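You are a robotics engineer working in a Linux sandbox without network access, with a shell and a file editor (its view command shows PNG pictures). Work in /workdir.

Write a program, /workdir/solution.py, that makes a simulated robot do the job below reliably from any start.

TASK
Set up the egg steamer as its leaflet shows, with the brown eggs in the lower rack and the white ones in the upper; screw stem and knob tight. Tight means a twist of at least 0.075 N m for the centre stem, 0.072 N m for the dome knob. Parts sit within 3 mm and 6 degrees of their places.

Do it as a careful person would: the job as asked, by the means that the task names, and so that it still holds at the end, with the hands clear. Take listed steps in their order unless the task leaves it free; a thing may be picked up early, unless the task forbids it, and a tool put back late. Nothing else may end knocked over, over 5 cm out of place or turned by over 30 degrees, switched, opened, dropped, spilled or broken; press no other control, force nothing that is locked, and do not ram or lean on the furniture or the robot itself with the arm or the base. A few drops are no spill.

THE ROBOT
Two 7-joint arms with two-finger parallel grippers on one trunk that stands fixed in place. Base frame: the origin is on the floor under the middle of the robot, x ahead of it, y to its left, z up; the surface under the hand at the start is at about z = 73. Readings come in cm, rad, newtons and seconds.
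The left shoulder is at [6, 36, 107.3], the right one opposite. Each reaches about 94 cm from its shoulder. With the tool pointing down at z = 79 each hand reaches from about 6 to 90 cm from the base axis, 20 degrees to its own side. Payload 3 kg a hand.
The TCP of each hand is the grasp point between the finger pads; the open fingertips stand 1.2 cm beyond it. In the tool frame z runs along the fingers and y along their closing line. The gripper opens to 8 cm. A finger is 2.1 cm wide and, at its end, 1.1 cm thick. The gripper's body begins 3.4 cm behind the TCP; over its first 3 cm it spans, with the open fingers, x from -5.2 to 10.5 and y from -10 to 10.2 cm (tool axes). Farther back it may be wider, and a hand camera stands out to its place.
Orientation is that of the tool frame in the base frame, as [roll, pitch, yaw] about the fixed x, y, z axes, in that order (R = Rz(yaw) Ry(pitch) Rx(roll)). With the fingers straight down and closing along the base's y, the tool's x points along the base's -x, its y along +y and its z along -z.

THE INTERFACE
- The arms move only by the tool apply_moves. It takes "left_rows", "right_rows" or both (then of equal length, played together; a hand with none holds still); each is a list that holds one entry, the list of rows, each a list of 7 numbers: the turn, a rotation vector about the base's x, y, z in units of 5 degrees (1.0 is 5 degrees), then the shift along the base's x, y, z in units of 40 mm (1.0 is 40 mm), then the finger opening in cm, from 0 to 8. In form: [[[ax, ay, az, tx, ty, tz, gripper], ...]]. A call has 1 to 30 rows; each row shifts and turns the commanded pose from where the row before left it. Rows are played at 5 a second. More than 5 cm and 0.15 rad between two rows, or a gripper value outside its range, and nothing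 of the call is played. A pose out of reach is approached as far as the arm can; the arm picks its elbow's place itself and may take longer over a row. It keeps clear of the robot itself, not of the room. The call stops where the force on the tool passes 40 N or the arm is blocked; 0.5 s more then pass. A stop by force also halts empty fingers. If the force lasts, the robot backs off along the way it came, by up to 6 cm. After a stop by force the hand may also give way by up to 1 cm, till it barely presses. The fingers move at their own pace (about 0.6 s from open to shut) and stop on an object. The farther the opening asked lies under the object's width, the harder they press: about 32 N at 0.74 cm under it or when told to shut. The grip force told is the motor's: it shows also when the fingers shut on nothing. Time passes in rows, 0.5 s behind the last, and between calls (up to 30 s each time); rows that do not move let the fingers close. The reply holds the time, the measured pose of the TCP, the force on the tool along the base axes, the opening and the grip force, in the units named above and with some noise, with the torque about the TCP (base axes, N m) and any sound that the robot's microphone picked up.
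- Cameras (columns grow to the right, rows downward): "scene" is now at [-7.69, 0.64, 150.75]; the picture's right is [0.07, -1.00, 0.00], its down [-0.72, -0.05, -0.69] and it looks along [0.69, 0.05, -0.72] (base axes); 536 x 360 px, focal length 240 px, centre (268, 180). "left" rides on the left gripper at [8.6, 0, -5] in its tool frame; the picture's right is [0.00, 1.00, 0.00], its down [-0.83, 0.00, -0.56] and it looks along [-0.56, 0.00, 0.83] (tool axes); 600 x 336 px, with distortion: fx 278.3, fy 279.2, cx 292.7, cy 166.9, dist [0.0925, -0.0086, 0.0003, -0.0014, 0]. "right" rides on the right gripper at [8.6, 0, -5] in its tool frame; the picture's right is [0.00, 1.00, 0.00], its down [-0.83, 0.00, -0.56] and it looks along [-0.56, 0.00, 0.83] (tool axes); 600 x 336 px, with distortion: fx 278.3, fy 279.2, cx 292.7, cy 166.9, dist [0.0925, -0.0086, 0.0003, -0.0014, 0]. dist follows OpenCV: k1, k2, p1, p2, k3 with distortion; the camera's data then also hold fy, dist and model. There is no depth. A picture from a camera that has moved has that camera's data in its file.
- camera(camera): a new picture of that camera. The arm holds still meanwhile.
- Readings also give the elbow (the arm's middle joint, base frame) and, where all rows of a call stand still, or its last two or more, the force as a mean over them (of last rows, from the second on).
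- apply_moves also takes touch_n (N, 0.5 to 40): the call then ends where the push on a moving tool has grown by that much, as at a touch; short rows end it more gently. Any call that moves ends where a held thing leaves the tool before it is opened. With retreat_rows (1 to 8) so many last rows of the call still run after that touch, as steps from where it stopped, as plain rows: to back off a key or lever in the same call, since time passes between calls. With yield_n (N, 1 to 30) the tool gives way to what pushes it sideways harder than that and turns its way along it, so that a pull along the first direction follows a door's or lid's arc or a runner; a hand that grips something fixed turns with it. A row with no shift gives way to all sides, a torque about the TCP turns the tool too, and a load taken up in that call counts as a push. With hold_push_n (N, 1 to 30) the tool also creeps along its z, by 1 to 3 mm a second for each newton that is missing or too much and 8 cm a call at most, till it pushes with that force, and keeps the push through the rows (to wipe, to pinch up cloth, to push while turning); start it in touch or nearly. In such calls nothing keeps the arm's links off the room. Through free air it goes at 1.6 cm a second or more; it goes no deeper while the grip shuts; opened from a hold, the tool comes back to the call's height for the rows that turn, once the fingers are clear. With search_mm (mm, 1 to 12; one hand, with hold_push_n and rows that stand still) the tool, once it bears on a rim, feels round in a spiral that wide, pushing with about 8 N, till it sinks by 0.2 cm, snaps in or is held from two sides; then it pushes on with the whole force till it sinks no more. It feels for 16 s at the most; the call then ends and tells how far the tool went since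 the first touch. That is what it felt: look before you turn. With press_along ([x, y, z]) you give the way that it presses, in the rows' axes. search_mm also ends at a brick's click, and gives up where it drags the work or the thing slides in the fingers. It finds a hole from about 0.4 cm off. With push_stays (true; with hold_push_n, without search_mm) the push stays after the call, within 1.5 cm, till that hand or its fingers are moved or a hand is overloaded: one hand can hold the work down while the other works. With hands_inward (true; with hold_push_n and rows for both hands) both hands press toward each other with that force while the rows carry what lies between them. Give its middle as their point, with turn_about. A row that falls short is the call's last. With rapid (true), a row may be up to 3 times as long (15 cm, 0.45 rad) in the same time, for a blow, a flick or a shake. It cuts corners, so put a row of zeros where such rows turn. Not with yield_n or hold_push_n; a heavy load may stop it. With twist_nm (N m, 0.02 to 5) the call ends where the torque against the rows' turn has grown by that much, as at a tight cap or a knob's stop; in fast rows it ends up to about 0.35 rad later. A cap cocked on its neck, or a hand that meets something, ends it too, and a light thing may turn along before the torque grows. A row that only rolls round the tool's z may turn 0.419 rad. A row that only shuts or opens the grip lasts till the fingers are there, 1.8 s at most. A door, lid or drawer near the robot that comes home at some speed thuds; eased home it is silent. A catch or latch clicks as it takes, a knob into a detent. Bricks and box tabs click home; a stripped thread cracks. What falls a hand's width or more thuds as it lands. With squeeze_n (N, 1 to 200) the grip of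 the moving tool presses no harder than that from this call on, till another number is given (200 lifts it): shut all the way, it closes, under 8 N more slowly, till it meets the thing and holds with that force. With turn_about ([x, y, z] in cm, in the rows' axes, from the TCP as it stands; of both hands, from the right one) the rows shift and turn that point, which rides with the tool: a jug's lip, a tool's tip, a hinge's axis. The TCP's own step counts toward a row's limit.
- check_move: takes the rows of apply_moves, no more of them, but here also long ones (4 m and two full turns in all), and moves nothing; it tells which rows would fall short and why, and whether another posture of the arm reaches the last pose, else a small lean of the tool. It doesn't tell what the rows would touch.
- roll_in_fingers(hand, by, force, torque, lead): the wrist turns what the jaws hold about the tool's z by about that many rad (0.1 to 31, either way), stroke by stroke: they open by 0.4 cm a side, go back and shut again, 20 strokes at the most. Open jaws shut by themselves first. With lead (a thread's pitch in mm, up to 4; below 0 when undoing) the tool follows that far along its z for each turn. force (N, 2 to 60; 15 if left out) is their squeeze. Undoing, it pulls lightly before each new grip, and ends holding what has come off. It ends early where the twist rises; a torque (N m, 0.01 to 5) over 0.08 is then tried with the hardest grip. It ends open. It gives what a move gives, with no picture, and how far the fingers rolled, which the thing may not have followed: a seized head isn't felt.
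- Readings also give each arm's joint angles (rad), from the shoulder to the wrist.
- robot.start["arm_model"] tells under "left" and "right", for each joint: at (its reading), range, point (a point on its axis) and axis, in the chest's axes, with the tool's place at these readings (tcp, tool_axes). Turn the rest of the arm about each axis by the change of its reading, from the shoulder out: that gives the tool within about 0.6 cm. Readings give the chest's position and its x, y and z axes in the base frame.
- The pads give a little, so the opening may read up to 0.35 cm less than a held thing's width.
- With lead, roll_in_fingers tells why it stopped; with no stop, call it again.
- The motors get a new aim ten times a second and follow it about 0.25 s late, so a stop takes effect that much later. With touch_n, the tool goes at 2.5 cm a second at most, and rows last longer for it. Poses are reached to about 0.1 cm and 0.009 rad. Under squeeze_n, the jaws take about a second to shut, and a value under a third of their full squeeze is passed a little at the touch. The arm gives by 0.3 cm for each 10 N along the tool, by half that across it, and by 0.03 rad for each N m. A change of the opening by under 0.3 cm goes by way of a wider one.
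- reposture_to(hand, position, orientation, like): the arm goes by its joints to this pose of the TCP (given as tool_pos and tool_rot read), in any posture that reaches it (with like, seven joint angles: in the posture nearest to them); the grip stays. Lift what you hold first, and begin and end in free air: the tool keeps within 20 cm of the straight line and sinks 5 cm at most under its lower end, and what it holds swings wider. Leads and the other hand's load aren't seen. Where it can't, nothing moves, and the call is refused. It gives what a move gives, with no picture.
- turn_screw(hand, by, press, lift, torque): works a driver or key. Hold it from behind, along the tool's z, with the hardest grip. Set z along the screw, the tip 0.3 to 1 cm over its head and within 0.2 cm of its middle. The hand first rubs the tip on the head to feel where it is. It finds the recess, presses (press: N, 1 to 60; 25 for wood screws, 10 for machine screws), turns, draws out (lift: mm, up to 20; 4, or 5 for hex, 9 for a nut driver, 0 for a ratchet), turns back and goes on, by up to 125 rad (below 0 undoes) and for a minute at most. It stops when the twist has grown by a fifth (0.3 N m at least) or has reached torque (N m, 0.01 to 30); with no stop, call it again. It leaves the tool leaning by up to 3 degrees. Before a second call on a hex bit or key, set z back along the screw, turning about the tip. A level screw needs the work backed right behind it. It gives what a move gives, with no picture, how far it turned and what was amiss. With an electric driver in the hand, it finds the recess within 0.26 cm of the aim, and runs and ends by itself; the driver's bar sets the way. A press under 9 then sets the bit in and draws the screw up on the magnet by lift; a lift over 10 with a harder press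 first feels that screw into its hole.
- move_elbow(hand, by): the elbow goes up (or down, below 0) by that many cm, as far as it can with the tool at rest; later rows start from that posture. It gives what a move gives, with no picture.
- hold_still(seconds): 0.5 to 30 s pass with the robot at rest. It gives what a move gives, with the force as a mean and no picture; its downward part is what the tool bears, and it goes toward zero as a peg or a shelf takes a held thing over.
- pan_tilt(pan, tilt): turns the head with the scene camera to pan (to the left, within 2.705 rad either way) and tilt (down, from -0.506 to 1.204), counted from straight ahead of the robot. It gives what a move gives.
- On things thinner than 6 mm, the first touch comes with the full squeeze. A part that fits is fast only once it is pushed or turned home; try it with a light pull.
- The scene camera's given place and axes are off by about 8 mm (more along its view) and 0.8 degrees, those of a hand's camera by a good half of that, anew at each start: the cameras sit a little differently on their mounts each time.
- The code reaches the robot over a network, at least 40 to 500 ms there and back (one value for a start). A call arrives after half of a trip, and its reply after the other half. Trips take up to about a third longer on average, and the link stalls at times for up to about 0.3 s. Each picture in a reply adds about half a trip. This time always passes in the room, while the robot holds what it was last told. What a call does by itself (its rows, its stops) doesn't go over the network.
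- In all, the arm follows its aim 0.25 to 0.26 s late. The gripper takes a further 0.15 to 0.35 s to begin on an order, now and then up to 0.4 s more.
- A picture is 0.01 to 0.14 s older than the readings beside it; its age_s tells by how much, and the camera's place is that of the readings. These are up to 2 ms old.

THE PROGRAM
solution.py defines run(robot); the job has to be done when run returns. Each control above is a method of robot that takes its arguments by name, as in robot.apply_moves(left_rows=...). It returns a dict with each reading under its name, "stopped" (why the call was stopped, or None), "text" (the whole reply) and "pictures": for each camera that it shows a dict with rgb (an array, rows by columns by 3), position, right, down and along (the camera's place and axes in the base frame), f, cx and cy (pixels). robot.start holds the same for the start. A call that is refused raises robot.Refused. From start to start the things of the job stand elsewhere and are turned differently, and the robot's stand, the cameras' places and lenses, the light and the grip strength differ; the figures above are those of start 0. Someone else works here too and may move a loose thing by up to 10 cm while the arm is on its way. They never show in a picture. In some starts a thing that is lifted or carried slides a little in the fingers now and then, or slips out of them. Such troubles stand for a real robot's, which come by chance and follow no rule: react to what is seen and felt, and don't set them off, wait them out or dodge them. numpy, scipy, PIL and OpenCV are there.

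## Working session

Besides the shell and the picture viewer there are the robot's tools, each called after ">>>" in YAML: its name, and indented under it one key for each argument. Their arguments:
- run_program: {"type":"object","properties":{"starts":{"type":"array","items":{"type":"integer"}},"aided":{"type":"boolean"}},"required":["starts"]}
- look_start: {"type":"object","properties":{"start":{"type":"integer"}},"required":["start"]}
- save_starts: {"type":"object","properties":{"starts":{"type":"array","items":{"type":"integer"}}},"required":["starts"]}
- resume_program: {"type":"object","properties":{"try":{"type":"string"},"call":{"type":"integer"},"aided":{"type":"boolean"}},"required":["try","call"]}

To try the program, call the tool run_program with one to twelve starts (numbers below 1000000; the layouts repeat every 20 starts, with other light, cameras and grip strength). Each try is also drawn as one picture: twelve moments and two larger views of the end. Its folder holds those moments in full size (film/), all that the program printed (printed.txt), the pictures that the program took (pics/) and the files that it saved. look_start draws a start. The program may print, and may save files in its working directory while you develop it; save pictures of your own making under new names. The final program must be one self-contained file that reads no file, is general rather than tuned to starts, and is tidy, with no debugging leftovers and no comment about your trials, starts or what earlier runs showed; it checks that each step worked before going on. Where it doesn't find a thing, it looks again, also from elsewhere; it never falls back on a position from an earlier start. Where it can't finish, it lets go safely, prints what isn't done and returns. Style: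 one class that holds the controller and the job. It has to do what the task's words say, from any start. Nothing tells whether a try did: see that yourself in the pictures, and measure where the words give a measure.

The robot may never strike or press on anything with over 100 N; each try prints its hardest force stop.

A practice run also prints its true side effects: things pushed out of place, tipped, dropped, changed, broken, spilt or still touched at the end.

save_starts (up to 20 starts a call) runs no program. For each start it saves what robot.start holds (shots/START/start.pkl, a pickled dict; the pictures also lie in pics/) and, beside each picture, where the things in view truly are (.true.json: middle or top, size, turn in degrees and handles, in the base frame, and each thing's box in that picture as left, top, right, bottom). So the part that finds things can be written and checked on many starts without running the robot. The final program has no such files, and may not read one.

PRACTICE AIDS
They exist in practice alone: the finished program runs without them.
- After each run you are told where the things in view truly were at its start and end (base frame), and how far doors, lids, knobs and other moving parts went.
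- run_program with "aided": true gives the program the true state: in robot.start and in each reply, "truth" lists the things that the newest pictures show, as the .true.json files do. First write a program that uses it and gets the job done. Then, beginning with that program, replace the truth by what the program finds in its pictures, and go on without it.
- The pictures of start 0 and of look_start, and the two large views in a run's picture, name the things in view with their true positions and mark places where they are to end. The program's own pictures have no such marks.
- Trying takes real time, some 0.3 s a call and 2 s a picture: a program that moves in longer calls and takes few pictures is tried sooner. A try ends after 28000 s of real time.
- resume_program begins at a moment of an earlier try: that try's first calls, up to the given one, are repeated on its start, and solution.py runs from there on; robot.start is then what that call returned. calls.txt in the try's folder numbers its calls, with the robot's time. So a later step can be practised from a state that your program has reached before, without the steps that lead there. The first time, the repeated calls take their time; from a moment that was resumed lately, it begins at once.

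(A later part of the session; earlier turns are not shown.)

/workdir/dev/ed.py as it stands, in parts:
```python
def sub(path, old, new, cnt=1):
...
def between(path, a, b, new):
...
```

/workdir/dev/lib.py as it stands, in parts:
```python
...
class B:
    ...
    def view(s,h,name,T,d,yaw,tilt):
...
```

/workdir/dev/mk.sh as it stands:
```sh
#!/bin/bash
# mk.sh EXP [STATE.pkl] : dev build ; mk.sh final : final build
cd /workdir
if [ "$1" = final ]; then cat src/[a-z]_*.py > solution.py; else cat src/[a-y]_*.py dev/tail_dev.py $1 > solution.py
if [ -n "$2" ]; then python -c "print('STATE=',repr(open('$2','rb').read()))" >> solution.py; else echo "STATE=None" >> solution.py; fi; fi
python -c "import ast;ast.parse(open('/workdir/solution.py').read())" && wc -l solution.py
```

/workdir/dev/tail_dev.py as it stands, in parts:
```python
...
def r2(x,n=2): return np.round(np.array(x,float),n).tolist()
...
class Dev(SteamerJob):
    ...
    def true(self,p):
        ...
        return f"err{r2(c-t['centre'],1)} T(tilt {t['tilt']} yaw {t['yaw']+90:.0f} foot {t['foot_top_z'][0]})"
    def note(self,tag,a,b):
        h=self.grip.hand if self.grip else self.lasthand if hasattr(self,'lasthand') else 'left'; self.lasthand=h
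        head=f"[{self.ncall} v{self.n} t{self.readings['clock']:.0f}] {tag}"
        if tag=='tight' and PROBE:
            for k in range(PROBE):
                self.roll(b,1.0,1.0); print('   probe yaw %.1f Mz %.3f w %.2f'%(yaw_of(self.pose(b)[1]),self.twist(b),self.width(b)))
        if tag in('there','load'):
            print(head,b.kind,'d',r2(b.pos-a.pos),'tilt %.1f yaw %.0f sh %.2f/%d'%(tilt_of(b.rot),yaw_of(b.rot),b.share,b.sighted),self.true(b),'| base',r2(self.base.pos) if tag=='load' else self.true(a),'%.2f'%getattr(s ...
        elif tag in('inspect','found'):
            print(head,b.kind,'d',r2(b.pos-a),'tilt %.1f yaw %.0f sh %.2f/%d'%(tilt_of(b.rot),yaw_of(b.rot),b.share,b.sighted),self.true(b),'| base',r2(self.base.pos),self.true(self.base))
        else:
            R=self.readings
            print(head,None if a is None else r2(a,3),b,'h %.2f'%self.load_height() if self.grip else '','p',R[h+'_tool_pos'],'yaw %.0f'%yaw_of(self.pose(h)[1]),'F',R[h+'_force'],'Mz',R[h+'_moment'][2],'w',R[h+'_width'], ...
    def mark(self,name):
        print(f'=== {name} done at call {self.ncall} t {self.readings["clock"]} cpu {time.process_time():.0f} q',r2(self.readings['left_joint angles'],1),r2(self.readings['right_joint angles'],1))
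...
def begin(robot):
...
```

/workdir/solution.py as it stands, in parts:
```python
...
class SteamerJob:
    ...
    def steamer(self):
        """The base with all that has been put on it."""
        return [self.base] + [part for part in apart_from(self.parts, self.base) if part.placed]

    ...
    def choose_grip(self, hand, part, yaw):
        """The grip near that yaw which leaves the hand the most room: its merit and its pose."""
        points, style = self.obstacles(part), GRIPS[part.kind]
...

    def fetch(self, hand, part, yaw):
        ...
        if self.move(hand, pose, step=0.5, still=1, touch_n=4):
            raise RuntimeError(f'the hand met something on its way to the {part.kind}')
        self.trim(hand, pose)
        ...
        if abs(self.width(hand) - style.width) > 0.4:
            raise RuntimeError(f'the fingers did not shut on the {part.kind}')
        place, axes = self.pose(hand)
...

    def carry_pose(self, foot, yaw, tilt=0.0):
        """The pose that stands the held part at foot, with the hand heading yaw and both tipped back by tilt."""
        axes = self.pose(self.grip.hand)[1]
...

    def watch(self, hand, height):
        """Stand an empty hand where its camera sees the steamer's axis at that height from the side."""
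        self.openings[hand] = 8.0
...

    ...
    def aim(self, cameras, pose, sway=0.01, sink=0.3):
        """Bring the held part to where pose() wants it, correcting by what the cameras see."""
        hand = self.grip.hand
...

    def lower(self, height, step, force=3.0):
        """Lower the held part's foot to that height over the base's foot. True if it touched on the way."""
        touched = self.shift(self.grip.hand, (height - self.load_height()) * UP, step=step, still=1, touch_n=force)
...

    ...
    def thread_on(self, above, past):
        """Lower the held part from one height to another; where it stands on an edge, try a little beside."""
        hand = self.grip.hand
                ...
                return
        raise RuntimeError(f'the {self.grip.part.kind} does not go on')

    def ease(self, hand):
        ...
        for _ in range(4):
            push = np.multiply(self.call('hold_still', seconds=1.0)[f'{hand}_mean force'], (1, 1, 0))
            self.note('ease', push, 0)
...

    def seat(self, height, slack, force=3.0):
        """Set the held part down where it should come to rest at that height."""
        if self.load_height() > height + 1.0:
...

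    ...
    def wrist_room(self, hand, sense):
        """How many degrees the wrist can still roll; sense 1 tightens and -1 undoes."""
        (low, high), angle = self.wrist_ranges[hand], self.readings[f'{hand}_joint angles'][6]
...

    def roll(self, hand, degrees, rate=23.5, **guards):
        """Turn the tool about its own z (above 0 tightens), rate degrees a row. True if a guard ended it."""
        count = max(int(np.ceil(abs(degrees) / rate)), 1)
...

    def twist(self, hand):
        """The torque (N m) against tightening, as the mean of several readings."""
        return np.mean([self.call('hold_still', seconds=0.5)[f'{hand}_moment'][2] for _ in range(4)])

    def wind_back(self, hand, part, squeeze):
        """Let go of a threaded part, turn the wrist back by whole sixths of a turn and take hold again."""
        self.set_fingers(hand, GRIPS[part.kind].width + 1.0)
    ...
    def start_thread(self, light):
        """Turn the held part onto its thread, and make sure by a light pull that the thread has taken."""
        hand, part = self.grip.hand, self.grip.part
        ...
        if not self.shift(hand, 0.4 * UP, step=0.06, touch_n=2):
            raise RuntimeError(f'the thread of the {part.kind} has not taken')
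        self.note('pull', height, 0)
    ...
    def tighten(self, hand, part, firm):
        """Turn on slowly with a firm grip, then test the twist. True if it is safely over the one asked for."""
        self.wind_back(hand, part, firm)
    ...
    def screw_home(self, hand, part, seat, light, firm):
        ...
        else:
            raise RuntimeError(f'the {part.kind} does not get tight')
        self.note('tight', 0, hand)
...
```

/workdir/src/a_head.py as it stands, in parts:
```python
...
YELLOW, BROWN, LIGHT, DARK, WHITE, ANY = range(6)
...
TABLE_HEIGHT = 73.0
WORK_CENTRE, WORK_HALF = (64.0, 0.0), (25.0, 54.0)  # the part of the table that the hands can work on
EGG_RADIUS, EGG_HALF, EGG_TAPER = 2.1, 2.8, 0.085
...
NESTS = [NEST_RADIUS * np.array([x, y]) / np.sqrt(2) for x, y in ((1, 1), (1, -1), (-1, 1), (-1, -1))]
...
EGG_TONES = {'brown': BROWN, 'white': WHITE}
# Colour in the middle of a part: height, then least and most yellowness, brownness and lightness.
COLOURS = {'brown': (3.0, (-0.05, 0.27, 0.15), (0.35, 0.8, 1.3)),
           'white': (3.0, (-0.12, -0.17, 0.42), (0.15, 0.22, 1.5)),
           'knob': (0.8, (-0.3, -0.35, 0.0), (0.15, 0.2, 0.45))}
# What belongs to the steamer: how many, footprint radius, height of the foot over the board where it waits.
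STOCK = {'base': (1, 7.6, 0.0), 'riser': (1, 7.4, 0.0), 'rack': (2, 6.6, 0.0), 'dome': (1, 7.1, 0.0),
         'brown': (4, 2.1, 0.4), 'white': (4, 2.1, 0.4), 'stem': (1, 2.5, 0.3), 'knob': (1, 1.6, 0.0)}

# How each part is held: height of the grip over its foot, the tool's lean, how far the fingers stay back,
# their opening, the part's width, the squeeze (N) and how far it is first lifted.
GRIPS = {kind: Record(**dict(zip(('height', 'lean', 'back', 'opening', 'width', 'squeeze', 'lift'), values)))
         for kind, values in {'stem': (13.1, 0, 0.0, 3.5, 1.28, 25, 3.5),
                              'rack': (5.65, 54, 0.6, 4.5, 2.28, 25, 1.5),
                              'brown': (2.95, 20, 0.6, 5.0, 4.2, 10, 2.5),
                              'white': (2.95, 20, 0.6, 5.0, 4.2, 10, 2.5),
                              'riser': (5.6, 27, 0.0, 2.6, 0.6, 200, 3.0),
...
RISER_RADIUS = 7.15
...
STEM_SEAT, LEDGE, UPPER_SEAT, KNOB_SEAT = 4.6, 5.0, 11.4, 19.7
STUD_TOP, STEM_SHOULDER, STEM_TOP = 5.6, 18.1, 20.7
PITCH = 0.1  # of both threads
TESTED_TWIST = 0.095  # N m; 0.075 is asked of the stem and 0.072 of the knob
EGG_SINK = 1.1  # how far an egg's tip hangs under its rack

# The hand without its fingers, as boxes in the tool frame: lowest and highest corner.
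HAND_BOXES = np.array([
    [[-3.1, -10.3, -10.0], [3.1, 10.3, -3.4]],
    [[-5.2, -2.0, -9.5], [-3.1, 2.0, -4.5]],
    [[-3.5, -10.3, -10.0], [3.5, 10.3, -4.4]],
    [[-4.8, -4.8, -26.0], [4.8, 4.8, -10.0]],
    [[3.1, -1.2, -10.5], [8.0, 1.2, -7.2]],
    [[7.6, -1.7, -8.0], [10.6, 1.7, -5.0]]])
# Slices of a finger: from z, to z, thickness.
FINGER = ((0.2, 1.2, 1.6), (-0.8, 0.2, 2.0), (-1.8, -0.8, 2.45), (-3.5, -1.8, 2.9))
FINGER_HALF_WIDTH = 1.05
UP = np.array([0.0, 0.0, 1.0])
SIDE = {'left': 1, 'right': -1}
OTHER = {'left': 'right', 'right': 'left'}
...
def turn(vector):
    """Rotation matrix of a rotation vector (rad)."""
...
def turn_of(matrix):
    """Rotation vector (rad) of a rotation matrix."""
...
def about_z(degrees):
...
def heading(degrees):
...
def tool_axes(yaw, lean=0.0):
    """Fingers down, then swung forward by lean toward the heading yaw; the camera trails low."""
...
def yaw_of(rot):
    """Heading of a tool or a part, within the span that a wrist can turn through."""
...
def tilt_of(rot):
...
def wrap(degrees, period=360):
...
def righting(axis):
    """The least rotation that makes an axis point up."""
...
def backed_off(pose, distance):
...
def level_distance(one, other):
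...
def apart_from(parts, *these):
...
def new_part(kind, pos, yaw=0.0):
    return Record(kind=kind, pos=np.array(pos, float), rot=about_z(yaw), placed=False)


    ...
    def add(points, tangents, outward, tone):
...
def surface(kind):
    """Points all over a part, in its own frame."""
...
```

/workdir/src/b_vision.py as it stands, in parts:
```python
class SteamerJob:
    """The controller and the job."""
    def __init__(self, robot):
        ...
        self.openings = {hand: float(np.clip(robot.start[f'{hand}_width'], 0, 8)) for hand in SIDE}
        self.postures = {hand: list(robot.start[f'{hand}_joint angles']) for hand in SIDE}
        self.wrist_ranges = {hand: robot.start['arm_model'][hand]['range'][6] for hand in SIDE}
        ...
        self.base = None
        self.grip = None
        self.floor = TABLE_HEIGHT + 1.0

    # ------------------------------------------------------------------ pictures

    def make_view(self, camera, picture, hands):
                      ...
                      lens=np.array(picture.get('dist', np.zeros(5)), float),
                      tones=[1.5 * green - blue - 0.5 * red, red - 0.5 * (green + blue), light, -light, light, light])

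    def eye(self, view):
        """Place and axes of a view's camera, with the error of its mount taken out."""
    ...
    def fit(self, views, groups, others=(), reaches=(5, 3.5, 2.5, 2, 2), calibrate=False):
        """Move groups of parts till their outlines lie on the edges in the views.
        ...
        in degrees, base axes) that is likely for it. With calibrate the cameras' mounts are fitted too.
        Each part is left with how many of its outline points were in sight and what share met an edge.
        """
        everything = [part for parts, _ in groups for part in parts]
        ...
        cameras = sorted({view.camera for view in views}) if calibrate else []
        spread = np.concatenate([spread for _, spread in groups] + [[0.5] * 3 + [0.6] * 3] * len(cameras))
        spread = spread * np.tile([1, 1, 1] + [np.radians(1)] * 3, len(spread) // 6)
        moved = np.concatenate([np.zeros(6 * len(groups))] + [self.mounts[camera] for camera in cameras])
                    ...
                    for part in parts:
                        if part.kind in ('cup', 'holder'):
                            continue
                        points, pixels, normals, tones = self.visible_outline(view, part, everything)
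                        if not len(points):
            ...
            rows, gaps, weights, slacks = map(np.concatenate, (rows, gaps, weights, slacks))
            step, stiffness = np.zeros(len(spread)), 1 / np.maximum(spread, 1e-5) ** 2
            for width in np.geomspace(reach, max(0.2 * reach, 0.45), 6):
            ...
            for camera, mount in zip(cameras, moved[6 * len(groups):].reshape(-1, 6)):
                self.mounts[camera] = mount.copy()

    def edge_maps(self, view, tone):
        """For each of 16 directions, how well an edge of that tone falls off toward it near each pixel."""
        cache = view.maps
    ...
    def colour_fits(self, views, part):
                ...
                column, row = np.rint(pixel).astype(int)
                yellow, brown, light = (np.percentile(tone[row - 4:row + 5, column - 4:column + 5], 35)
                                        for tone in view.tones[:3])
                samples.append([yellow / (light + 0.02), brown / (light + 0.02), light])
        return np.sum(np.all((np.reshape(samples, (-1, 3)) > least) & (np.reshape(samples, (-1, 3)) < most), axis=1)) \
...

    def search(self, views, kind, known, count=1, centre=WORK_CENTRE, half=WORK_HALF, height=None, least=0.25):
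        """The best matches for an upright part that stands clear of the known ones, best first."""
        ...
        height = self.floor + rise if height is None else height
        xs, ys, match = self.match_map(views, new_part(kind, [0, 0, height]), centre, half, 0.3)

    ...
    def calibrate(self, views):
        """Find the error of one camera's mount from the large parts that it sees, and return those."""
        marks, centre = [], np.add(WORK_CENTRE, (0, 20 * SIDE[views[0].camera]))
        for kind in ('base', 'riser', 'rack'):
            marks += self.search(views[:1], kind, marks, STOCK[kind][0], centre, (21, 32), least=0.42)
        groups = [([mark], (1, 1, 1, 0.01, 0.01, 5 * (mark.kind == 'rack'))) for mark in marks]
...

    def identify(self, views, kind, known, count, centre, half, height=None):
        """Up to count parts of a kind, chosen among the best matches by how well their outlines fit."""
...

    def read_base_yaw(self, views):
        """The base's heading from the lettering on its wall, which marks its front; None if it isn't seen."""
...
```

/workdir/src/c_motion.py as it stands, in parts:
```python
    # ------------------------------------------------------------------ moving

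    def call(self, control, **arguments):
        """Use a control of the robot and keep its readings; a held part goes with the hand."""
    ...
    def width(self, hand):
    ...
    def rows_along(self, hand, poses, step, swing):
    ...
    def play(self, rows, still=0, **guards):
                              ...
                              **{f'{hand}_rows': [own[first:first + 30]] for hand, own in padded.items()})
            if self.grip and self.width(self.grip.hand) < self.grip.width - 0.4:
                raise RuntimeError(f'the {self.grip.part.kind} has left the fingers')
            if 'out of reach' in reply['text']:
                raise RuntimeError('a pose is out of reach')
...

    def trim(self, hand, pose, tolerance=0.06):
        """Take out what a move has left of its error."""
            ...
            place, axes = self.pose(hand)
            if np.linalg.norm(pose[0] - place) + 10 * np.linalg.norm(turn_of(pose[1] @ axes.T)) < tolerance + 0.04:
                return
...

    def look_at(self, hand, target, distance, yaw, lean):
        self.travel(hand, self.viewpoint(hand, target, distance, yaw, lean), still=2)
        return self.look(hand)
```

```bash
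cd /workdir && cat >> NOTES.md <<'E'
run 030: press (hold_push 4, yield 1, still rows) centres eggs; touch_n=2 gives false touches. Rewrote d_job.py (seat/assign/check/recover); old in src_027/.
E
cat > src/d_job.py <<'E'

    # ------------------------------------------------------------------ finding

    def all_of(self, kind):
        return [part for part in self.parts if part.kind == kind]

    def steamer(self):
        """The base with all that has been put on it."""
        return [self.base] + [part for part in apart_from(self.parts, self.base) if part.placed]

    def on_axis(self, height):
        return self.base.pos + height * UP

    def hand_for(self, place):
        return 'left' if place[1] > self.base.pos[1] - 2 else 'right'

    def sweeps(self):
        """More and more views of the table, six with each hand's camera at a time."""
        views = []
        for reach, side, distance in ((64, 20, 34), (60, 24, 40), (70, 16, 38)):
            fresh = []
            for yaw, lean, farther in ((0, -10, 4), (-25, -10, 0), (-55, -15, -2), (-20, -34, -1), (55, -15, -2),
                                       (25, 5, 0)):
                self.play({hand: self.rows_along(hand, [self.viewpoint(
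                    hand, np.array([reach, side * sign, self.floor + 1]), distance + farther, yaw, lean)], 4.5, 0.14)
                    for hand, sign in SIDE.items()}, still=2)
                fresh += [self.look(hand) for hand in SIDE]
            views += sorted(fresh, key=lambda view: view.camera)
            yield views

    def survey(self):
        """Look over the table, calibrate the hands' cameras on the large parts and find every part."""
        for views in self.sweeps():
            left, right = self.calibrate(views[-12:-6]), self.calibrate(views[-6:])
            if not (left and right):
                continue
            self.floor, self.parts = np.median([mark.pos[2] for mark in left + right]), []
            for mark in sorted(left + right, key=lambda mark: -mark.share * mark.sighted):
                if all(level_distance(mark.pos, part.pos) > 8 for part in self.parts):
                    mark.pos[2] = self.floor
                    self.parts.append(mark)
            places = np.array([part.pos[:2] for part in self.parts])
            if self.take_stock(views, (places.min(axis=0) + places.max(axis=0)) / 2, np.ptp(places, axis=0) / 2 + 7):
                self.fit(views, [([part], spread(part, 0.3, 0.005)) for part in self.parts if part.kind in STOCK],
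                         self.parts, reaches=(3, 2, 2), calibrate=True)
                self.base = self.all_of('base')[0]
                self.base.placed = True
                return
        raise RuntimeError('not all parts are to be seen')

    def take_stock(self, views, centre, half):
        """Search for the parts that the list lacks, first round centre. True if all are there then."""
        for kind, (count, _, rise) in STOCK.items():
            for area, floor in (((centre, half), self.floor), (WORK_AREA, self.floor), (WORK_AREA, TABLE_HEIGHT)):
                missing = count - len(self.all_of(kind))
                for part in self.identify(views, kind, missing, *area, floor + rise) if missing > 0 else []:
                    part.pos[2] = floor + rise
                    self.parts.append(part)
        self.parts = [part for part in self.parts if part.kind in STOCK]
        self.parts += [new_part(STANDS[part.kind], part.pos - STOCK[part.kind][2] * UP)
                       for part in self.parts if part.kind in STANDS and not part.seat]
        return all(len(self.all_of(kind)) == count for kind, (count, _, _) in STOCK.items())

    def is_missing(self, views, part):
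        """Whether the views show the place of a part, but not the part."""
        trial = Record(**vars(part))
        self.fit(views, [([trial], spread(part, 0.3, 0.1))], apart_from(self.parts, part), reaches=(7, 4, 2.5))
        self.note('there', part, trial)
        return trial.sighted > 20 and not (trial.share > 0.45 and np.linalg.norm(trial.pos - part.pos) < 0.4
                                           and self.colour_fits(views, trial))

    def find_steamer(self, views):
        """Measure where the steamer stands; if it has been moved, search for it."""
        parts = self.steamer()
        turning = 6 * any(part.kind == 'rack' for part in parts)
        loose = (0.5, 0.5, 0.01, 0.01, 0.01, turning)
        if self.fit(views, [(parts, loose)], self.parts, reaches=(8, 5, 3, 2))[0] > 0.5:
            return
        trials = []
        for match in self.search(views, 'base', [], 4, self.base.pos[:2], (14, 14), self.base.pos[2], least=0.1):
            for yaw in range(-45, 45, 15) if turning else [0]:
                moved = [Record(**{**vars(part), 'rot': about_z(yaw) @ part.rot,
                                   'pos': match.pos + about_z(yaw) @ (part.pos - self.base.pos)}) for part in parts]
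                trials.append((self.fit(views, [(moved, loose)], reaches=(5, 3, 2))[0], moved))
        share, moved = max(trials, key=lambda trial: trial[0], default=(0, None))
        if share < 0.5:
            raise RuntimeError('the steamer is not to be seen')
        for part, found in zip(parts, moved):
            part.pos, part.rot = found.pos, found.rot

    def find_all_again(self, views, spot):
        """Bring the list of parts up to date; the views are of the spot where something was amiss."""
        self.parts = [part for part in self.parts
                      if part.placed or part.kind not in STOCK or not self.is_missing(views, part)]
        known = list(self.parts)
        if not self.take_stock(views, spot[:2], (14, 14)):
            for hand in SIDE:
                self.park(hand)
            views = next((more for more in self.sweeps() if self.take_stock(more, spot[:2], (14, 14))), None)
        if not views:
            raise RuntimeError('not all parts are to be seen')
        for part in apart_from(self.parts, *known):
            if part.kind in STOCK:
                self.fit(views, [([part], spread(part, 0.3, 0.2, 15 if part.kind in EGG_TONES else 0.5))], self.parts)
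                self.note('found', part.pos, part)

    def orient_base(self):
        """Read which way the base faces; the racks are lined up with it."""
        self.park('right')
        views = []
        for yaw in (-10, -70, 50):
            views.append(self.look_at('left', self.on_axis(4), 30, yaw, 15))
            self.find_steamer(views)
            facing = self.read_base_yaw(views)
            self.note('yaw', facing, 0)
            if facing is not None:
                self.base.rot = about_z(facing)
                return

    # ------------------------------------------------------------------ handling

    def grip_pose(self, part, yaw, side=0):
        style = GRIPS[part.kind]
        axes = tool_axes(yaw, style.lean)
        if part.kind in EGG_TONES:
            return backed_off((part.pos + EGG_HALF * part.rot[:, 2] + (style.height - EGG_HALF) * UP, axes), style.back)
        axes = righting(part.rot[:, 2]).T @ axes
        place = part.pos + style.height * part.rot[:, 2] + (part.kind == 'riser') * side * RISER_RADIUS * axes[:, 1]
        return backed_off((place, axes), style.back)

    def choose_grip(self, hand, part, yaw):
        """The grip near that yaw which leaves the hand the most room: its merit and its pose."""
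        points, style = self.obstacles(part), GRIPS[part.kind]
        choices = []
        for change in range(-60, 61, 5):
            pose = self.grip_pose(part, yaw + change, SIDE[hand])
            room = min(self.clearance(backed_off(pose, distance), style.opening, points) for distance in (0, 2, 5))
            choices.append((min(room, 0.3 if part.seat and self.is_on_steamer(part) else 1.5) - abs(change) / 400, pose))
        return max(choices, key=lambda choice: choice[0])

    def is_on_steamer(self, part):
        return level_distance(part.pos, self.base.pos) < STOCK['base'][1]

    def reach_for(self, hand, part, yaw):
        """Put the open fingers round a part, after a last look at it from close by."""
        other = self.pose(OTHER[hand])[0]
        if level_distance(other, part.pos) < 30 or level_distance(other, self.base.pos) < 17:
            self.park(OTHER[hand])
        if self.is_twisted(hand):
            self.park(hand)
        self.spot = part.pos.copy()
        pose = self.choose_grip(hand, part, yaw)[1]
        self.openings[hand] = GRIPS[part.kind].opening
        self.travel(hand, backed_off(pose, 6), still=2)
        if self.is_missing([self.look(hand)], part):
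            if self.is_missing(self.look_round(hand, part.pos), part):
                raise RuntimeError(f'the {part.kind} is not where it was')
            self.openings[hand] = GRIPS[part.kind].opening
            self.travel(hand, backed_off(pose, 6))
        if self.move(hand, pose, step=0.5, still=1, touch_n=4):
            raise RuntimeError(f'the hand met something on its way to the {part.kind}')
        self.trim(hand, pose)
        return pose

    def shut_on(self, hand, part, squeeze):
        self.set_fingers(hand, 0, squeeze_n=squeeze)
        if abs(self.width(hand) - GRIPS[part.kind].width) > 0.4 + 0.1 * GRIPS[part.kind].width:
            raise RuntimeError(f'the fingers did not shut on the {part.kind}')

    def fetch(self, hand, part, yaw):
        """Pick a part up, unless it is in the hand already."""
        if self.grip:
            return
        aimed = self.reach_for(hand, part, yaw)
        self.doubted = part
        self.shut_on(hand, part, GRIPS[part.kind].squeeze)
        self.note('took', 0, part.kind)
        place, axes = self.pose(hand)
        self.grip = Record(hand=hand, part=part, width=self.width(hand), source=(place, axes),
                           pos=(part.pos - place) @ axes, rot=axes.T @ part.rot)
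        self.grip.pos[1] -= (aimed[0] - place) @ axes[:, 1]
        part.tries += 1
        self.lift()

    def lift(self):
        """Raise the held part out of what it stands in, or off the stem."""
        part = self.grip.part
        rise = GRIPS[part.kind].lift
        if part.kind != 'stem' and level_distance(part.pos, self.base.pos) < 2:
            rise = STEM_TOP + 1.5 - self.load_height()
        if self.shift(self.grip.hand, rise * UP, step=0.5, touch_n=8):
            raise RuntimeError(f'the {part.kind} is stuck')

    def carry_pose(self, foot, yaw, tilt=0.0):
        """The pose that stands the held part at foot, with the hand heading yaw and both tipped back by tilt."""
        axes = self.pose(self.grip.hand)[1]
        axes = righting(axes @ self.grip.rot[:, 2]) @ axes
        axes = about_z(yaw) @ turn([0, -np.radians(tilt), 0]) @ about_z(-yaw_of(axes)) @ axes
        return foot - axes @ self.grip.pos, axes

    def watch(self, hand, height):
        """Stand an empty hand where its camera sees the steamer's axis at that height from the side."""
        self.openings[hand] = 8.0
        self.travel(hand, self.viewpoint(hand, self.on_axis(height), 34, -65 * SIDE[hand], 25))

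    def measure_load(self, cameras, sway=0.0, sink=0.3):
        """Measure how the held part sits in the fingers, where it may have slid, and where the steamer is."""
        grip, part = self.grip, self.grip.part
        views = [self.look(camera) for camera in cameras]
        before = Record(**vars(part))
        trials = []
        for slide in (0, 2 * sink, 4 * sink):
            trial = Record(**{**vars(part), 'pos': part.pos - slide * UP})
            self.fit(views, [([trial], spread(part, 0.3, sink, sway))], apart_from(self.parts, part), (12, 8, 5, 3))
            trials.append(trial)
            if trial.share > 0.75:
                break
        best = max(trials, key=lambda trial: trial.share)
        part.pos, part.rot = best.pos, best.rot
        shares = self.fit(views, [([part], spread(part, 0.2, min(sink, 0.2), sway / 2)), (self.steamer(), STEADY)],
                          self.parts, reaches=(7, 4, 3, 2, 2))
        self.note('load', before, (part, shares))
        if shares[0] < 0.35:
            raise RuntimeError(f'the {part.kind} is not seen in the hand')
        place, axes = self.pose(grip.hand)
        grip.pos, grip.rot = (part.pos - place) @ axes, axes.T @ part.rot
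        if shares[1] < 0.4:
            raise RuntimeError('the steamer is not where it was')

    def aim(self, cameras, pose, sway=0.0, sink=0.3):
        """Bring the held part to where pose() wants it, correcting by what the cameras see."""
        hand = self.grip.hand
        for _ in range(3):
            self.measure_load(cameras, sway, sink)
            place, axes = self.pose(hand)
            wanted = pose()
            self.trim(hand, wanted, 0.07)
            if level_distance(wanted[0], place) < 0.3 and np.linalg.norm(turn_of(wanted[1] @ axes.T)) < 0.04:
                return

    def load_height(self):
        return self.grip.part.pos[2] - self.base.pos[2]

    def lower(self, height, step, force=3.0):
        """Lower the held part's foot to that height over the base's foot. True if it touched on the way."""
        touched = self.shift(self.grip.hand, (height - self.load_height()) * UP, step=step, still=1, touch_n=force)
        self.note('lower', height, touched)
        return touched

    def press(self):
        """Push the held part down gently, and give way to whatever guides it sideways."""
        self.play({self.grip.hand: []}, still=10, hold_push_n=4, press_along=[0, 0, -1], yield_n=1)
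        self.note('press', 0, 0)

    def thread_on(self, above, past):
        """Lower the held part from one height to another; where it stands on an edge, try a little beside."""
        hand = self.grip.hand
        place, axes = self.pose(hand)
        hops = [radius * heading(angle) for radius, count in ((0.0, 1), (0.17, 6), (0.34, 10))
                for angle in np.arange(count) * 360 / count]
        for hop in hops:
            if hop.any():
                self.shift(hand, (above - self.load_height()) * UP, step=0.4)
                self.trim(hand, (np.append((place + hop)[:2], self.pose(hand)[0][2]), axes), 0.04)
            if self.lower(past - 0.2, 0.12):
                self.press()
            if self.load_height() < past:
                return
        raise RuntimeError(f'the {self.grip.part.kind} does not go on')

    def set_down(self, height, slack):
        """Set the held part down where it should come to rest at that height."""
        if self.load_height() > height + 1.5:
            self.lower(height + 0.6, 0.4, 6)
        self.lower(height - slack, 0.12)
        for _ in range(3):
            self.press()
            if abs(self.load_height() - height) < slack:
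                return
        raise RuntimeError(f'the {self.grip.part.kind} comes to rest {self.load_height() - height:+.1f} cm off')

    def let_go(self, hand, opening):
        self.grip = None
        self.set_fingers(hand, opening)
        self.shift(hand, 1.0 * UP, step=0.5)
        self.move(hand, backed_off(self.pose(hand), 5), step=1.5, still=2)

    # ------------------------------------------------------------------ checking

    def assign(self, kind, support, offset, merit=lambda part: -part.pos[0]):
        """The part for a seat on a support: the one that was chosen for it before, else the best that is free."""
        parts = self.all_of(kind)
        chosen = [part for part in parts if part.seat and part.seat[0] is support and np.allclose(part.seat[1], offset)]
        part = chosen[0] if chosen else max((part for part in parts if not part.seat), key=merit)
        part.seat = support, offset
        return part

    def inspect(self, views, part, play=0.0):
        """Measure a part at its seat; it counts as placed if it sits well, at most play higher. True if it is there."""
        part.pos, part.rot = seat_of(part) + play / 2 * UP, about_z(yaw_of(part.rot))
        rest = apart_from(self.steamer(), part), STEADY
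        self.fit(views, [([part], spread(part, 0.3, 0.3)), rest], self.parts, reaches=(9, 6, 4, 2.5))
        sway, tilt = TILTS[part.kind]
        self.fit(views, [([part], spread(part, 0.2, 0.2, sway)), rest], self.parts, reaches=(3, 2.5, 2, 2))
        error = part.pos + EGG_HALF * (part.rot[:, 2] - UP) - seat_of(part)
        error[2] -= np.clip(error[2], 0, play)
        skew = wrap(yaw_of(part.rot) - yaw_of(self.base.rot), 90) if part.kind == 'rack' else 0
        excess = max(np.linalg.norm(error) / 0.3, tilt_of(part.rot) / tilt, abs(skew) / 5)
        seen = part.share > 0.45 and self.colour_fits(views, part)
        part.placed = seen and excess < 0.75 + 0.25 * max(part.tries, 1)
        self.note('inspect', error, part)
        return seen

    def check(self, views, part):
        self.doubted, self.spot = part, seat_of(part)
        if not (self.inspect(views, part) and part.placed):
            raise RuntimeError(f'the {part.kind} does not sit well')
        self.doubted = None

    def release(self, cameras):
        """Let go of a part that has been set down, and check it."""
        hand, part = self.grip.hand, self.grip.part
        self.let_go(hand, GRIPS[part.kind].opening)
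        self.check([self.look(camera) for camera in cameras], part)

    # ------------------------------------------------------------------ screwing

    def wrist_room(self, hand, sense):
        """How many degrees the wrist can still roll; sense 1 tightens and -1 undoes."""
        (low, high), angle = self.wrist_ranges[hand], self.readings[f'{hand}_joint angles'][6]
        return max(np.degrees(angle - low if sense * SIDE[hand] > 0 else high - angle) - 12, 0)

    def roll(self, hand, degrees, rate=23.5, **guards):
        """Turn the tool about its own z (above 0 tightens), rate degrees a row. True if a guard ended it."""
        count = max(int(np.ceil(abs(degrees) / rate)), 1)
        row = [*(self.pose(hand)[1][:, 2] * degrees / count / 5), 0, 0, 0]
        return self.play({hand: [row] * count}, **guards)

    def twist(self, hand):
        """The torque (N m) against tightening, as the mean of several readings."""
        return np.mean([self.call('hold_still', seconds=0.5)[f'{hand}_moment'][2] for _ in range(4)])

    def wind_back(self, hand, part, squeeze):
        """Let go of a threaded part, turn the wrist back by whole sixths of a turn and take hold again."""
        self.set_fingers(hand, GRIPS[part.kind].width + 1.0)
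        self.roll(hand, -60 * (self.wrist_room(hand, -1) // 60))
        self.trim(hand, self.grip_pose(part, yaw_of(self.pose(hand)[1])))
        self.shut_on(hand, part, squeeze)

    def start_thread(self):
        """Turn the held part onto its thread, and make sure by a light pull that the thread has taken."""
        hand, part = self.grip.hand, self.grip.part
        self.roll(hand, -self.wrist_room(hand, -1))
        self.press()
        self.set_fingers(hand, 0, squeeze_n=THREADS[part.kind].light)
        stopped = self.roll(hand, self.wrist_room(hand, 1), 15, twist_nm=0.06)
        self.note('first', stopped, 0)
        height = self.load_height()
        self.set_fingers(hand, 0, squeeze_n=GRIPS[part.kind].squeeze)
        self.shift(hand, 0.6 * UP, step=0.06, touch_n=5)
        self.note('pull', height, 0)
        if self.load_height() > height + 0.3:
            self.roll(hand, yaw_of(self.pose(hand)[1]) + 30 * SIDE[hand])
            raise RuntimeError(f'the thread of the {part.kind} has not taken')
        self.grip = None
        part.pos, part.rot, part.placed = self.on_axis(height), np.eye(3), True

    def tighten(self, hand, part):
        """Turn on slowly with a firm grip, then test the twist. True if it is safely over the one asked for."""
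        thread = THREADS[part.kind]
        self.wind_back(hand, part, thread.firm)
        stopped = self.roll(hand, 45, 2, twist_nm=thread.twist)
        self.note('home', 0, stopped)
        self.wind_back(hand, part, thread.firm)
        twist = self.twist(hand)
        self.note('twist', twist, 0)
        stopped = self.roll(hand, 30, 1, twist_nm=max(TESTED_TWIST - twist, 0.03))
        self.note('slow', 0, stopped)
        return stopped

    def screw_home(self, hand, part):
        """Run a part down with a light grip that slips before harm is done, then tighten and check it."""
        for stroke in range(16):
            self.wind_back(hand, part, THREADS[part.kind].light)
            sweep = self.wrist_room(hand, 1)
            stopped = self.roll(hand, sweep, 20, twist_nm=0.05)
            self.note('stroke', sweep, stopped)
            part.pos[2] = max(part.pos[2] - PITCH * sweep / 360, seat_of(part)[2])
            if stopped and self.tighten(hand, part):
                break
        else:
            raise RuntimeError(f'the {part.kind} does not get tight')
        self.let_go(hand, GRIPS[part.kind].opening)
        self.roll(hand, yaw_of(self.pose(hand)[1]) + 30 * SIDE[hand], still=2)
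        self.watch(OTHER[hand], part.seat[1][2] + GRIPS[part.kind].height / 2)
        self.check([self.look(camera) for camera in SIDE], part)

    # ------------------------------------------------------------------ the leaflet's steps

    def handling(self, part):
        """The hand for a part, the heading that suits that hand, and the cameras."""
        hand = self.grip.hand if self.grip else self.hand_for(part.pos)
        return hand, -30 * SIDE[hand], (hand, OTHER[hand])

    def fit_stem(self):
        stem = self.assign('stem', self.base, STEM_SEAT * UP)
        hand, yaw, cameras = self.handling(stem)
        if stem.placed:
            self.reach_for(hand, stem, yaw)
        else:
            self.fetch(hand, stem, yaw)
            self.travel(hand, self.carry_pose(self.on_axis(12), yaw))
            self.watch(OTHER[hand], 11)
            self.measure_load(cameras, sway=2)
            self.move(hand, self.carry_pose(self.on_axis(STUD_TOP + 1.2), yaw), step=1.5, still=2)
            # Against the base's floor the stem's foot can't be made out, so its height is not measured again.
            self.aim(cameras, lambda: self.carry_pose(self.on_axis(STUD_TOP + 0.7), yaw), sway=1, sink=0.005)
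            self.thread_on(STUD_TOP + 0.5, STUD_TOP - 0.3)
            self.set_down(STEM_SEAT + 0.3, 0.5)
            self.start_thread()
        self.screw_home(hand, stem)

    def fit_rack(self, height):
        rack = self.assign('rack', self.base, height * UP)
        if rack.placed:
            return
        hand, yaw, cameras = self.handling(rack)
        usual = 1.5 * yaw

        def above(foot):
            turned = yaw_of(rack.rot) - yaw_of(self.pose(hand)[1])
            return self.carry_pose(self.on_axis(foot), usual + wrap(yaw_of(self.base.rot) - turned - usual, 90))

        self.fetch(hand, rack, usual - wrap(yaw_of(self.base.rot) - yaw_of(rack.rot), 90) / 2)
        self.travel(hand, above(STEM_TOP + 2))
        self.watch(OTHER[hand], 18)
        self.aim(cameras, lambda: above(STEM_TOP + 0.7), sway=3)
        self.thread_on(STEM_TOP + 0.4, STEM_TOP - 0.8)
        if self.load_height() > STEM_SHOULDER + 0.2:
            self.lower(STEM_SHOULDER + 0.2, 0.4, 6)
        self.thread_on(STEM_SHOULDER + 0.2, STEM_SHOULDER - 1.2)
        self.set_down(height, 0.4)
        self.release(cameras)

    def fit_egg(self, egg, hand, yaw):
        def above(rise):
            return self.carry_pose(seat_of(egg) + rise * UP, yaw)

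        self.park(OTHER[hand])
        self.fetch(hand, egg, yaw if self.is_on_steamer(egg) else -45 * SIDE[hand])
        sway = tilt_of(egg.rot) / 2 if egg.tries > 1 or tilt_of(egg.rot) > 3 else 0.0
        self.travel(hand, backed_off(above(2.5), 4), still=0)
        if self.move(hand, above(2.5), above(1.8), step=0.5, still=2, touch_n=5):
            raise RuntimeError('the egg met something on its way')
        self.aim([hand], lambda: above(1.0), sway)
        self.set_down(seat_of(egg)[2] - self.base.pos[2], 0.4)
        self.let_go(hand, GRIPS[egg.kind].opening)
        egg.pos, egg.placed, self.doubted = seat_of(egg), True, None

    def fill_rack(self, kind):
        rack = max((part for part in self.all_of('rack') if part.placed), key=lambda part: part.pos[2])
        nests = sorted((np.append(nest, -EGG_SINK) for nest in NESTS), key=lambda nest: (rack.rot @ nest)[1])
        for hand, pair in (('left', nests[2:]), ('right', nests[:2])):
            for nest in sorted(pair, key=lambda nest: -(rack.rot @ nest)[0]):
                egg = self.assign(kind, rack, nest, lambda part: self.choose_grip(hand, part, -45 * SIDE[hand])[0])
                out = rack.rot @ nest
                if not egg.placed:
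                    self.fit_egg(egg, hand, SIDE[hand] * max(np.degrees(np.arctan2(abs(out[1]), out[0])) - 180, -115))
        views = self.look_round('right', rack.pos)
        for egg in self.all_of(kind):
            self.check(views, egg)

    def fit_riser(self):
        """Held by its rim, the ring is set down rear edge first, so that the hand stays clear of the stem."""
        riser = self.assign('riser', self.base, LEDGE * UP)
        if riser.placed:
            return
        hand, usual, cameras = self.handling(riser)

        def tipped(rise, tilt):
            offset = RISER_RADIUS * np.array([np.cos(np.radians(tilt)) - 1, 0, np.sin(np.radians(tilt))])
            return self.carry_pose(self.on_axis(LEDGE + rise) + offset, 0, tilt)

        self.fetch(hand, riser, usual)
        self.travel(hand, self.carry_pose(self.on_axis(STEM_TOP + 4), 0))
        self.watch(OTHER[hand], 18)
        self.measure_load(cameras, sway=8)
        stem = surface('stem') + self.all_of('stem')[0].pos
        tilt = next((tilt for tilt in range(6, 18) if self.clearance(tipped(0, tilt), 1, stem) > 0.3), 18)
        self.note('tilt', tilt, 0)
        self.move(hand, tipped(STEM_TOP - LEDGE, tilt), tipped(8, tilt), step=1.5, swing=0.05, still=2)
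        self.aim(cameras, lambda: tipped(7, tilt), sway=3)
        self.move(hand, tipped(1.5, tilt), step=0.4, still=2, touch_n=3)
        self.aim(cameras, lambda: tipped(1.0, tilt), sway=2)
        self.lower(self.load_height() - 1.3, 0.1)
        self.release(cameras)

    def fit_dome(self):
        dome = self.assign('dome', self.base, UPPER_SEAT * UP)
        if dome.placed:
            return
        hand, yaw, cameras = self.handling(dome)
        entry = STEM_TOP - DOME_ROOF
        self.fetch(hand, dome, yaw)
        self.travel(hand, self.carry_pose(self.on_axis(STEM_TOP + 2.5), yaw))
        self.watch(OTHER[hand], 20)
        self.measure_load(cameras)
        self.move(hand, self.carry_pose(self.on_axis(entry + 3), yaw), step=1.5, still=2)
        self.aim(cameras, lambda: self.carry_pose(self.on_axis(entry + 0.7), yaw))
        self.thread_on(entry + 0.5, entry - 0.6)
        self.set_down(UPPER_SEAT, 0.4)
        self.release(cameras)

    def fit_knob(self):
        knob = self.assign('knob', self.base, KNOB_SEAT * UP)
        hand, yaw, cameras = self.handling(knob)
        if knob.placed:
            self.reach_for(hand, knob, yaw)
        else:
            self.fetch(hand, knob, yaw)
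            self.travel(hand, self.carry_pose(self.on_axis(STEM_TOP + 2.5), yaw))
            self.move(hand, self.carry_pose(self.on_axis(STEM_TOP + 1.3), yaw), step=1.0)
            self.watch(OTHER[hand], 20)
            self.aim(cameras, lambda: self.carry_pose(self.on_axis(STEM_TOP + 0.5), yaw))
            self.set_down(KNOB_SEAT + 0.6, 0.6)
            self.start_thread()
        self.screw_home(hand, knob)

    # ------------------------------------------------------------------ the job

    def get_clear(self):
        """Take the hands, and what they hold, away from the parts."""
        for hand in SIDE:
            if self.grip and self.grip.hand == hand:
                self.lift()
            elif self.openings[hand] == 0 or self.clearance(self.pose(hand), self.width(hand), self.obstacles()) < 3:
                self.let_go(hand, self.openings[hand] or min(self.width(hand) + 1.5, 8))

    def recover(self):
        """After a setback, get clear and look again at whatever may have moved."""
        self.get_clear()
        if not self.base:
            return
        if self.grip:
            self.watch(OTHER[self.grip.hand], 10)
            self.find_steamer([self.look(OTHER[self.grip.hand])])
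            return
        part = self.doubted
        spot = self.spot if part is None else np.append(part.pos[:2], self.floor)
        at_seat = part is not None and level_distance(part.pos, seat_of(part)) < 1.5
        if part is not None and not at_seat:
            self.parts, self.doubted = apart_from(self.parts, part), None
        views = self.look_round(self.hand_for(spot), seat_of(part) if at_seat else spot)
        if level_distance(spot, self.base.pos) < 20:
            self.find_steamer(views)
        if at_seat and not self.inspect(views, part, THREADS[part.kind].length if part.kind in THREADS else 0.0):
            self.parts = apart_from(self.parts, part)
        self.doubted = None
        self.find_all_again(views, spot)

    def put_back(self):
        """Set the held part down where it was taken from."""
        hand, kind, (place, axes) = self.grip.hand, self.grip.part.kind, self.grip.source
        self.park(OTHER[hand])
        self.travel(hand, (place + (GRIPS[kind].lift + 1) * UP, axes))
        self.move(hand, (place, axes), step=0.2, touch_n=4)
        self.let_go(hand, GRIPS[kind].opening)

    def wind_up(self):
        """End with the hands empty and clear of everything."""
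        for _ in range(3):
            try:
                self.get_clear()
                if self.grip:
                    self.put_back()
                for hand in SIDE:
                    self.park(hand)
                return
            except (RuntimeError, self.robot.Refused) as setback:
                print(f'While clearing away: {setback}')

    def attempt(self, name, step):
        """Do a step, with a recovery and a new try after each setback. True once it has worked."""
        for tries in range(MOST_TRIES):
            try:
                if tries:
                    self.recover()
                step()
                return True
            except (RuntimeError, ValueError, self.robot.Refused) as setback:
                print(f'Setback at "{name}": {setback}')
                self.note('setback', 0, 0)
        return False

    def steps(self):
        return [('find the parts', self.survey),
                ('screw the stem tight', self.fit_stem),
                ('see which way the base faces', self.orient_base),
                ('put the lower rack in', lambda: self.fit_rack(LEDGE)),
                ('put the brown eggs in', lambda: self.fill_rack('brown')),
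                ('put the riser ring on', self.fit_riser),
                ('put the upper rack in', lambda: self.fit_rack(UPPER_SEAT)),
                ('put the white eggs in', lambda: self.fill_rack('white')),
                ('put the dome on', self.fit_dome),
                ('screw the knob tight', self.fit_knob)]

    def run(self):
        steps = self.steps()
        while steps and self.attempt(*steps[0]):
            steps.pop(0)
        self.wind_up()
        print('Not done: ' + '; '.join(name for name, _ in steps) if steps else 'The steamer is set up.')

    def note(self, *_):
        pass
E
cat > src/z_run.py <<'E'


def run(robot):
    SteamerJob(robot).run()
E
python - <<'E'
import sys; sys.path.insert(0,'dev')
from ed import *
sub('a_head.py',"WORK_CENTRE, WORK_HALF = (64.0, 0.0), (25.0, 54.0)  # the part of the table that the hands can work on",
 "WORK_AREA = (64.0, 0.0), (25.0, 54.0)  # middle and half size of the part of the table that the hands can work on")
sub('a_head.py',"""'stem': (1, 2.5, 0.3), 'knob': (1, 1.6, 0.0)}
""","""'stem': (1, 2.5, 0.3), 'knob': (1, 1.6, 0.0)}
STANDS = {'brown': 'cup', 'white': 'cup', 'stem': 'holder'}
""")
sub('a_head.py',"""STUD_TOP, STEM_SHOULDER, STEM_TOP = 5.6, 18.1, 20.7
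PITCH = 0.1  # of both threads
TESTED_TWIST = 0.095  # N m; 0.075 is asked of the stem and 0.072 of the knob
EGG_SINK = 1.1  # how far an egg's tip hangs under its rack
""","""STUD_TOP, STEM_SHOULDER, STEM_TOP = 5.6, 18.1, 20.7
DOME_ROOF = 7.1  # over the dome's foot
EGG_SINK = 1.1  # how far an egg's tip hangs under its rack
# For a part at its seat: how far it might lean, and how far it may.
TILTS = {'stem': (1, 3), 'rack': (2, 3), 'brown': (8, 4.5), 'white': (8, 4.5), 'riser': (3, 2), 'dome': (0.5, 3),
         'knob': (0.5, 3)}
STEADY = (0.2, 0.2, 0.01, 0.01, 0.01, 0.01)  # how far the steamer may creep between two looks

# The threads: their length, the squeezes (N) for running down and for tightening, the twist (N m) to stop at.
THREADS = {'stem': Record(length=0.5, light=12, firm=30, twist=0.2),
           'knob': Record(length=1.0, light=6, firm=18, twist=0.15)}
PITCH = 0.1
TESTED_TWIST = 0.095  # N m; 0.075 is asked of the stem and 0.072 of the knob
MOST_TRIES = 8  # at one step
""")
sub('a_head.py',"rot=about_z(yaw), placed=False)\n","""rot=about_z(yaw), seat=None, placed=False, tries=0)


def seat_of(part):
    support, offset = part.seat
    return support.pos + support.rot @ offset


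def spread(part, shift, sink, sway=0.0):
    \"\"\"How far a part may be off along x, y and z and turned about them; only a rack shows its heading.\"\"\"
    return shift, shift, sink, sway, sway, 3.0 * (part.kind == 'rack')
""")
sub('a_head.py',"""COLOURS = {'brown': (3.0, (-0.05, 0.27, 0.15), (0.35, 0.8, 1.3)),
           'white': (3.0, (-0.12, -0.17, 0.42), (0.15, 0.22, 1.5)),
           'knob': (0.8, (-0.3, -0.35, 0.0), (0.15, 0.2, 0.45))}""","""COLOURS = {'brown': (3.0, (-0.05, 0.27, 0.15), (0.35, 0.8, 1.3)),
           'white': (3.0, (-0.12, -0.17, 0.42), (0.15, 0.22, 1.5)),
           'knob': (0.8, (-0.3, -0.35, 0.0), (0.15, 0.2, 0.45))}""")
sub('a_head.py',"then least and most yellowness, brownness and lightness","then least and most yellowness, redness and lightness")
# vision
sub('b_vision.py',"        self.grip = None\n","        self.grip = None\n        self.doubted = None  # the part in work, which may be anywhere if something goes wrong\n        self.spot = None  # where the work is going on\n")
sub('b_vision.py',"tones=[1.5 * green - blue - 0.5 * red, red - 0.5 * (green + blue), light, -light, light, light])",
 "tones=[1.5 * green - blue - 0.5 * red, 1.5 * (red - 1.5 * green + 0.5 * blue), light, -light, light,\n                             light], redness=red - 0.5 * (green + blue))")
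sub('b_vision.py',"""                yellow, brown, light = (np.percentile(tone[row - 4:row + 5, column - 4:column + 5], 35)
                                        for tone in view.tones[:3])
                samples.append([yellow / (light + 0.02), brown / (light + 0.02), light])""",
"""                yellow, red, light = (np.percentile(tone[row - 4:row + 5, column - 4:column + 5], 35)
                                      for tone in (view.tones[YELLOW], view.redness, view.tones[LIGHT]))
                samples.append([yellow / (light + 0.02), red / (light + 0.02), light])""")
sub('b_vision.py',"""        Each part is left with how many of its outline points were in sight and what share met an edge.
""","""        Each part is left with how many of its outline points were in sight and what share met an edge;
        that share is returned for each group.
""")
sub('b_vision.py',"""        spread = np.concatenate([spread for _, spread in groups] + [[0.5] * 3 + [0.6] * 3] * len(cameras))
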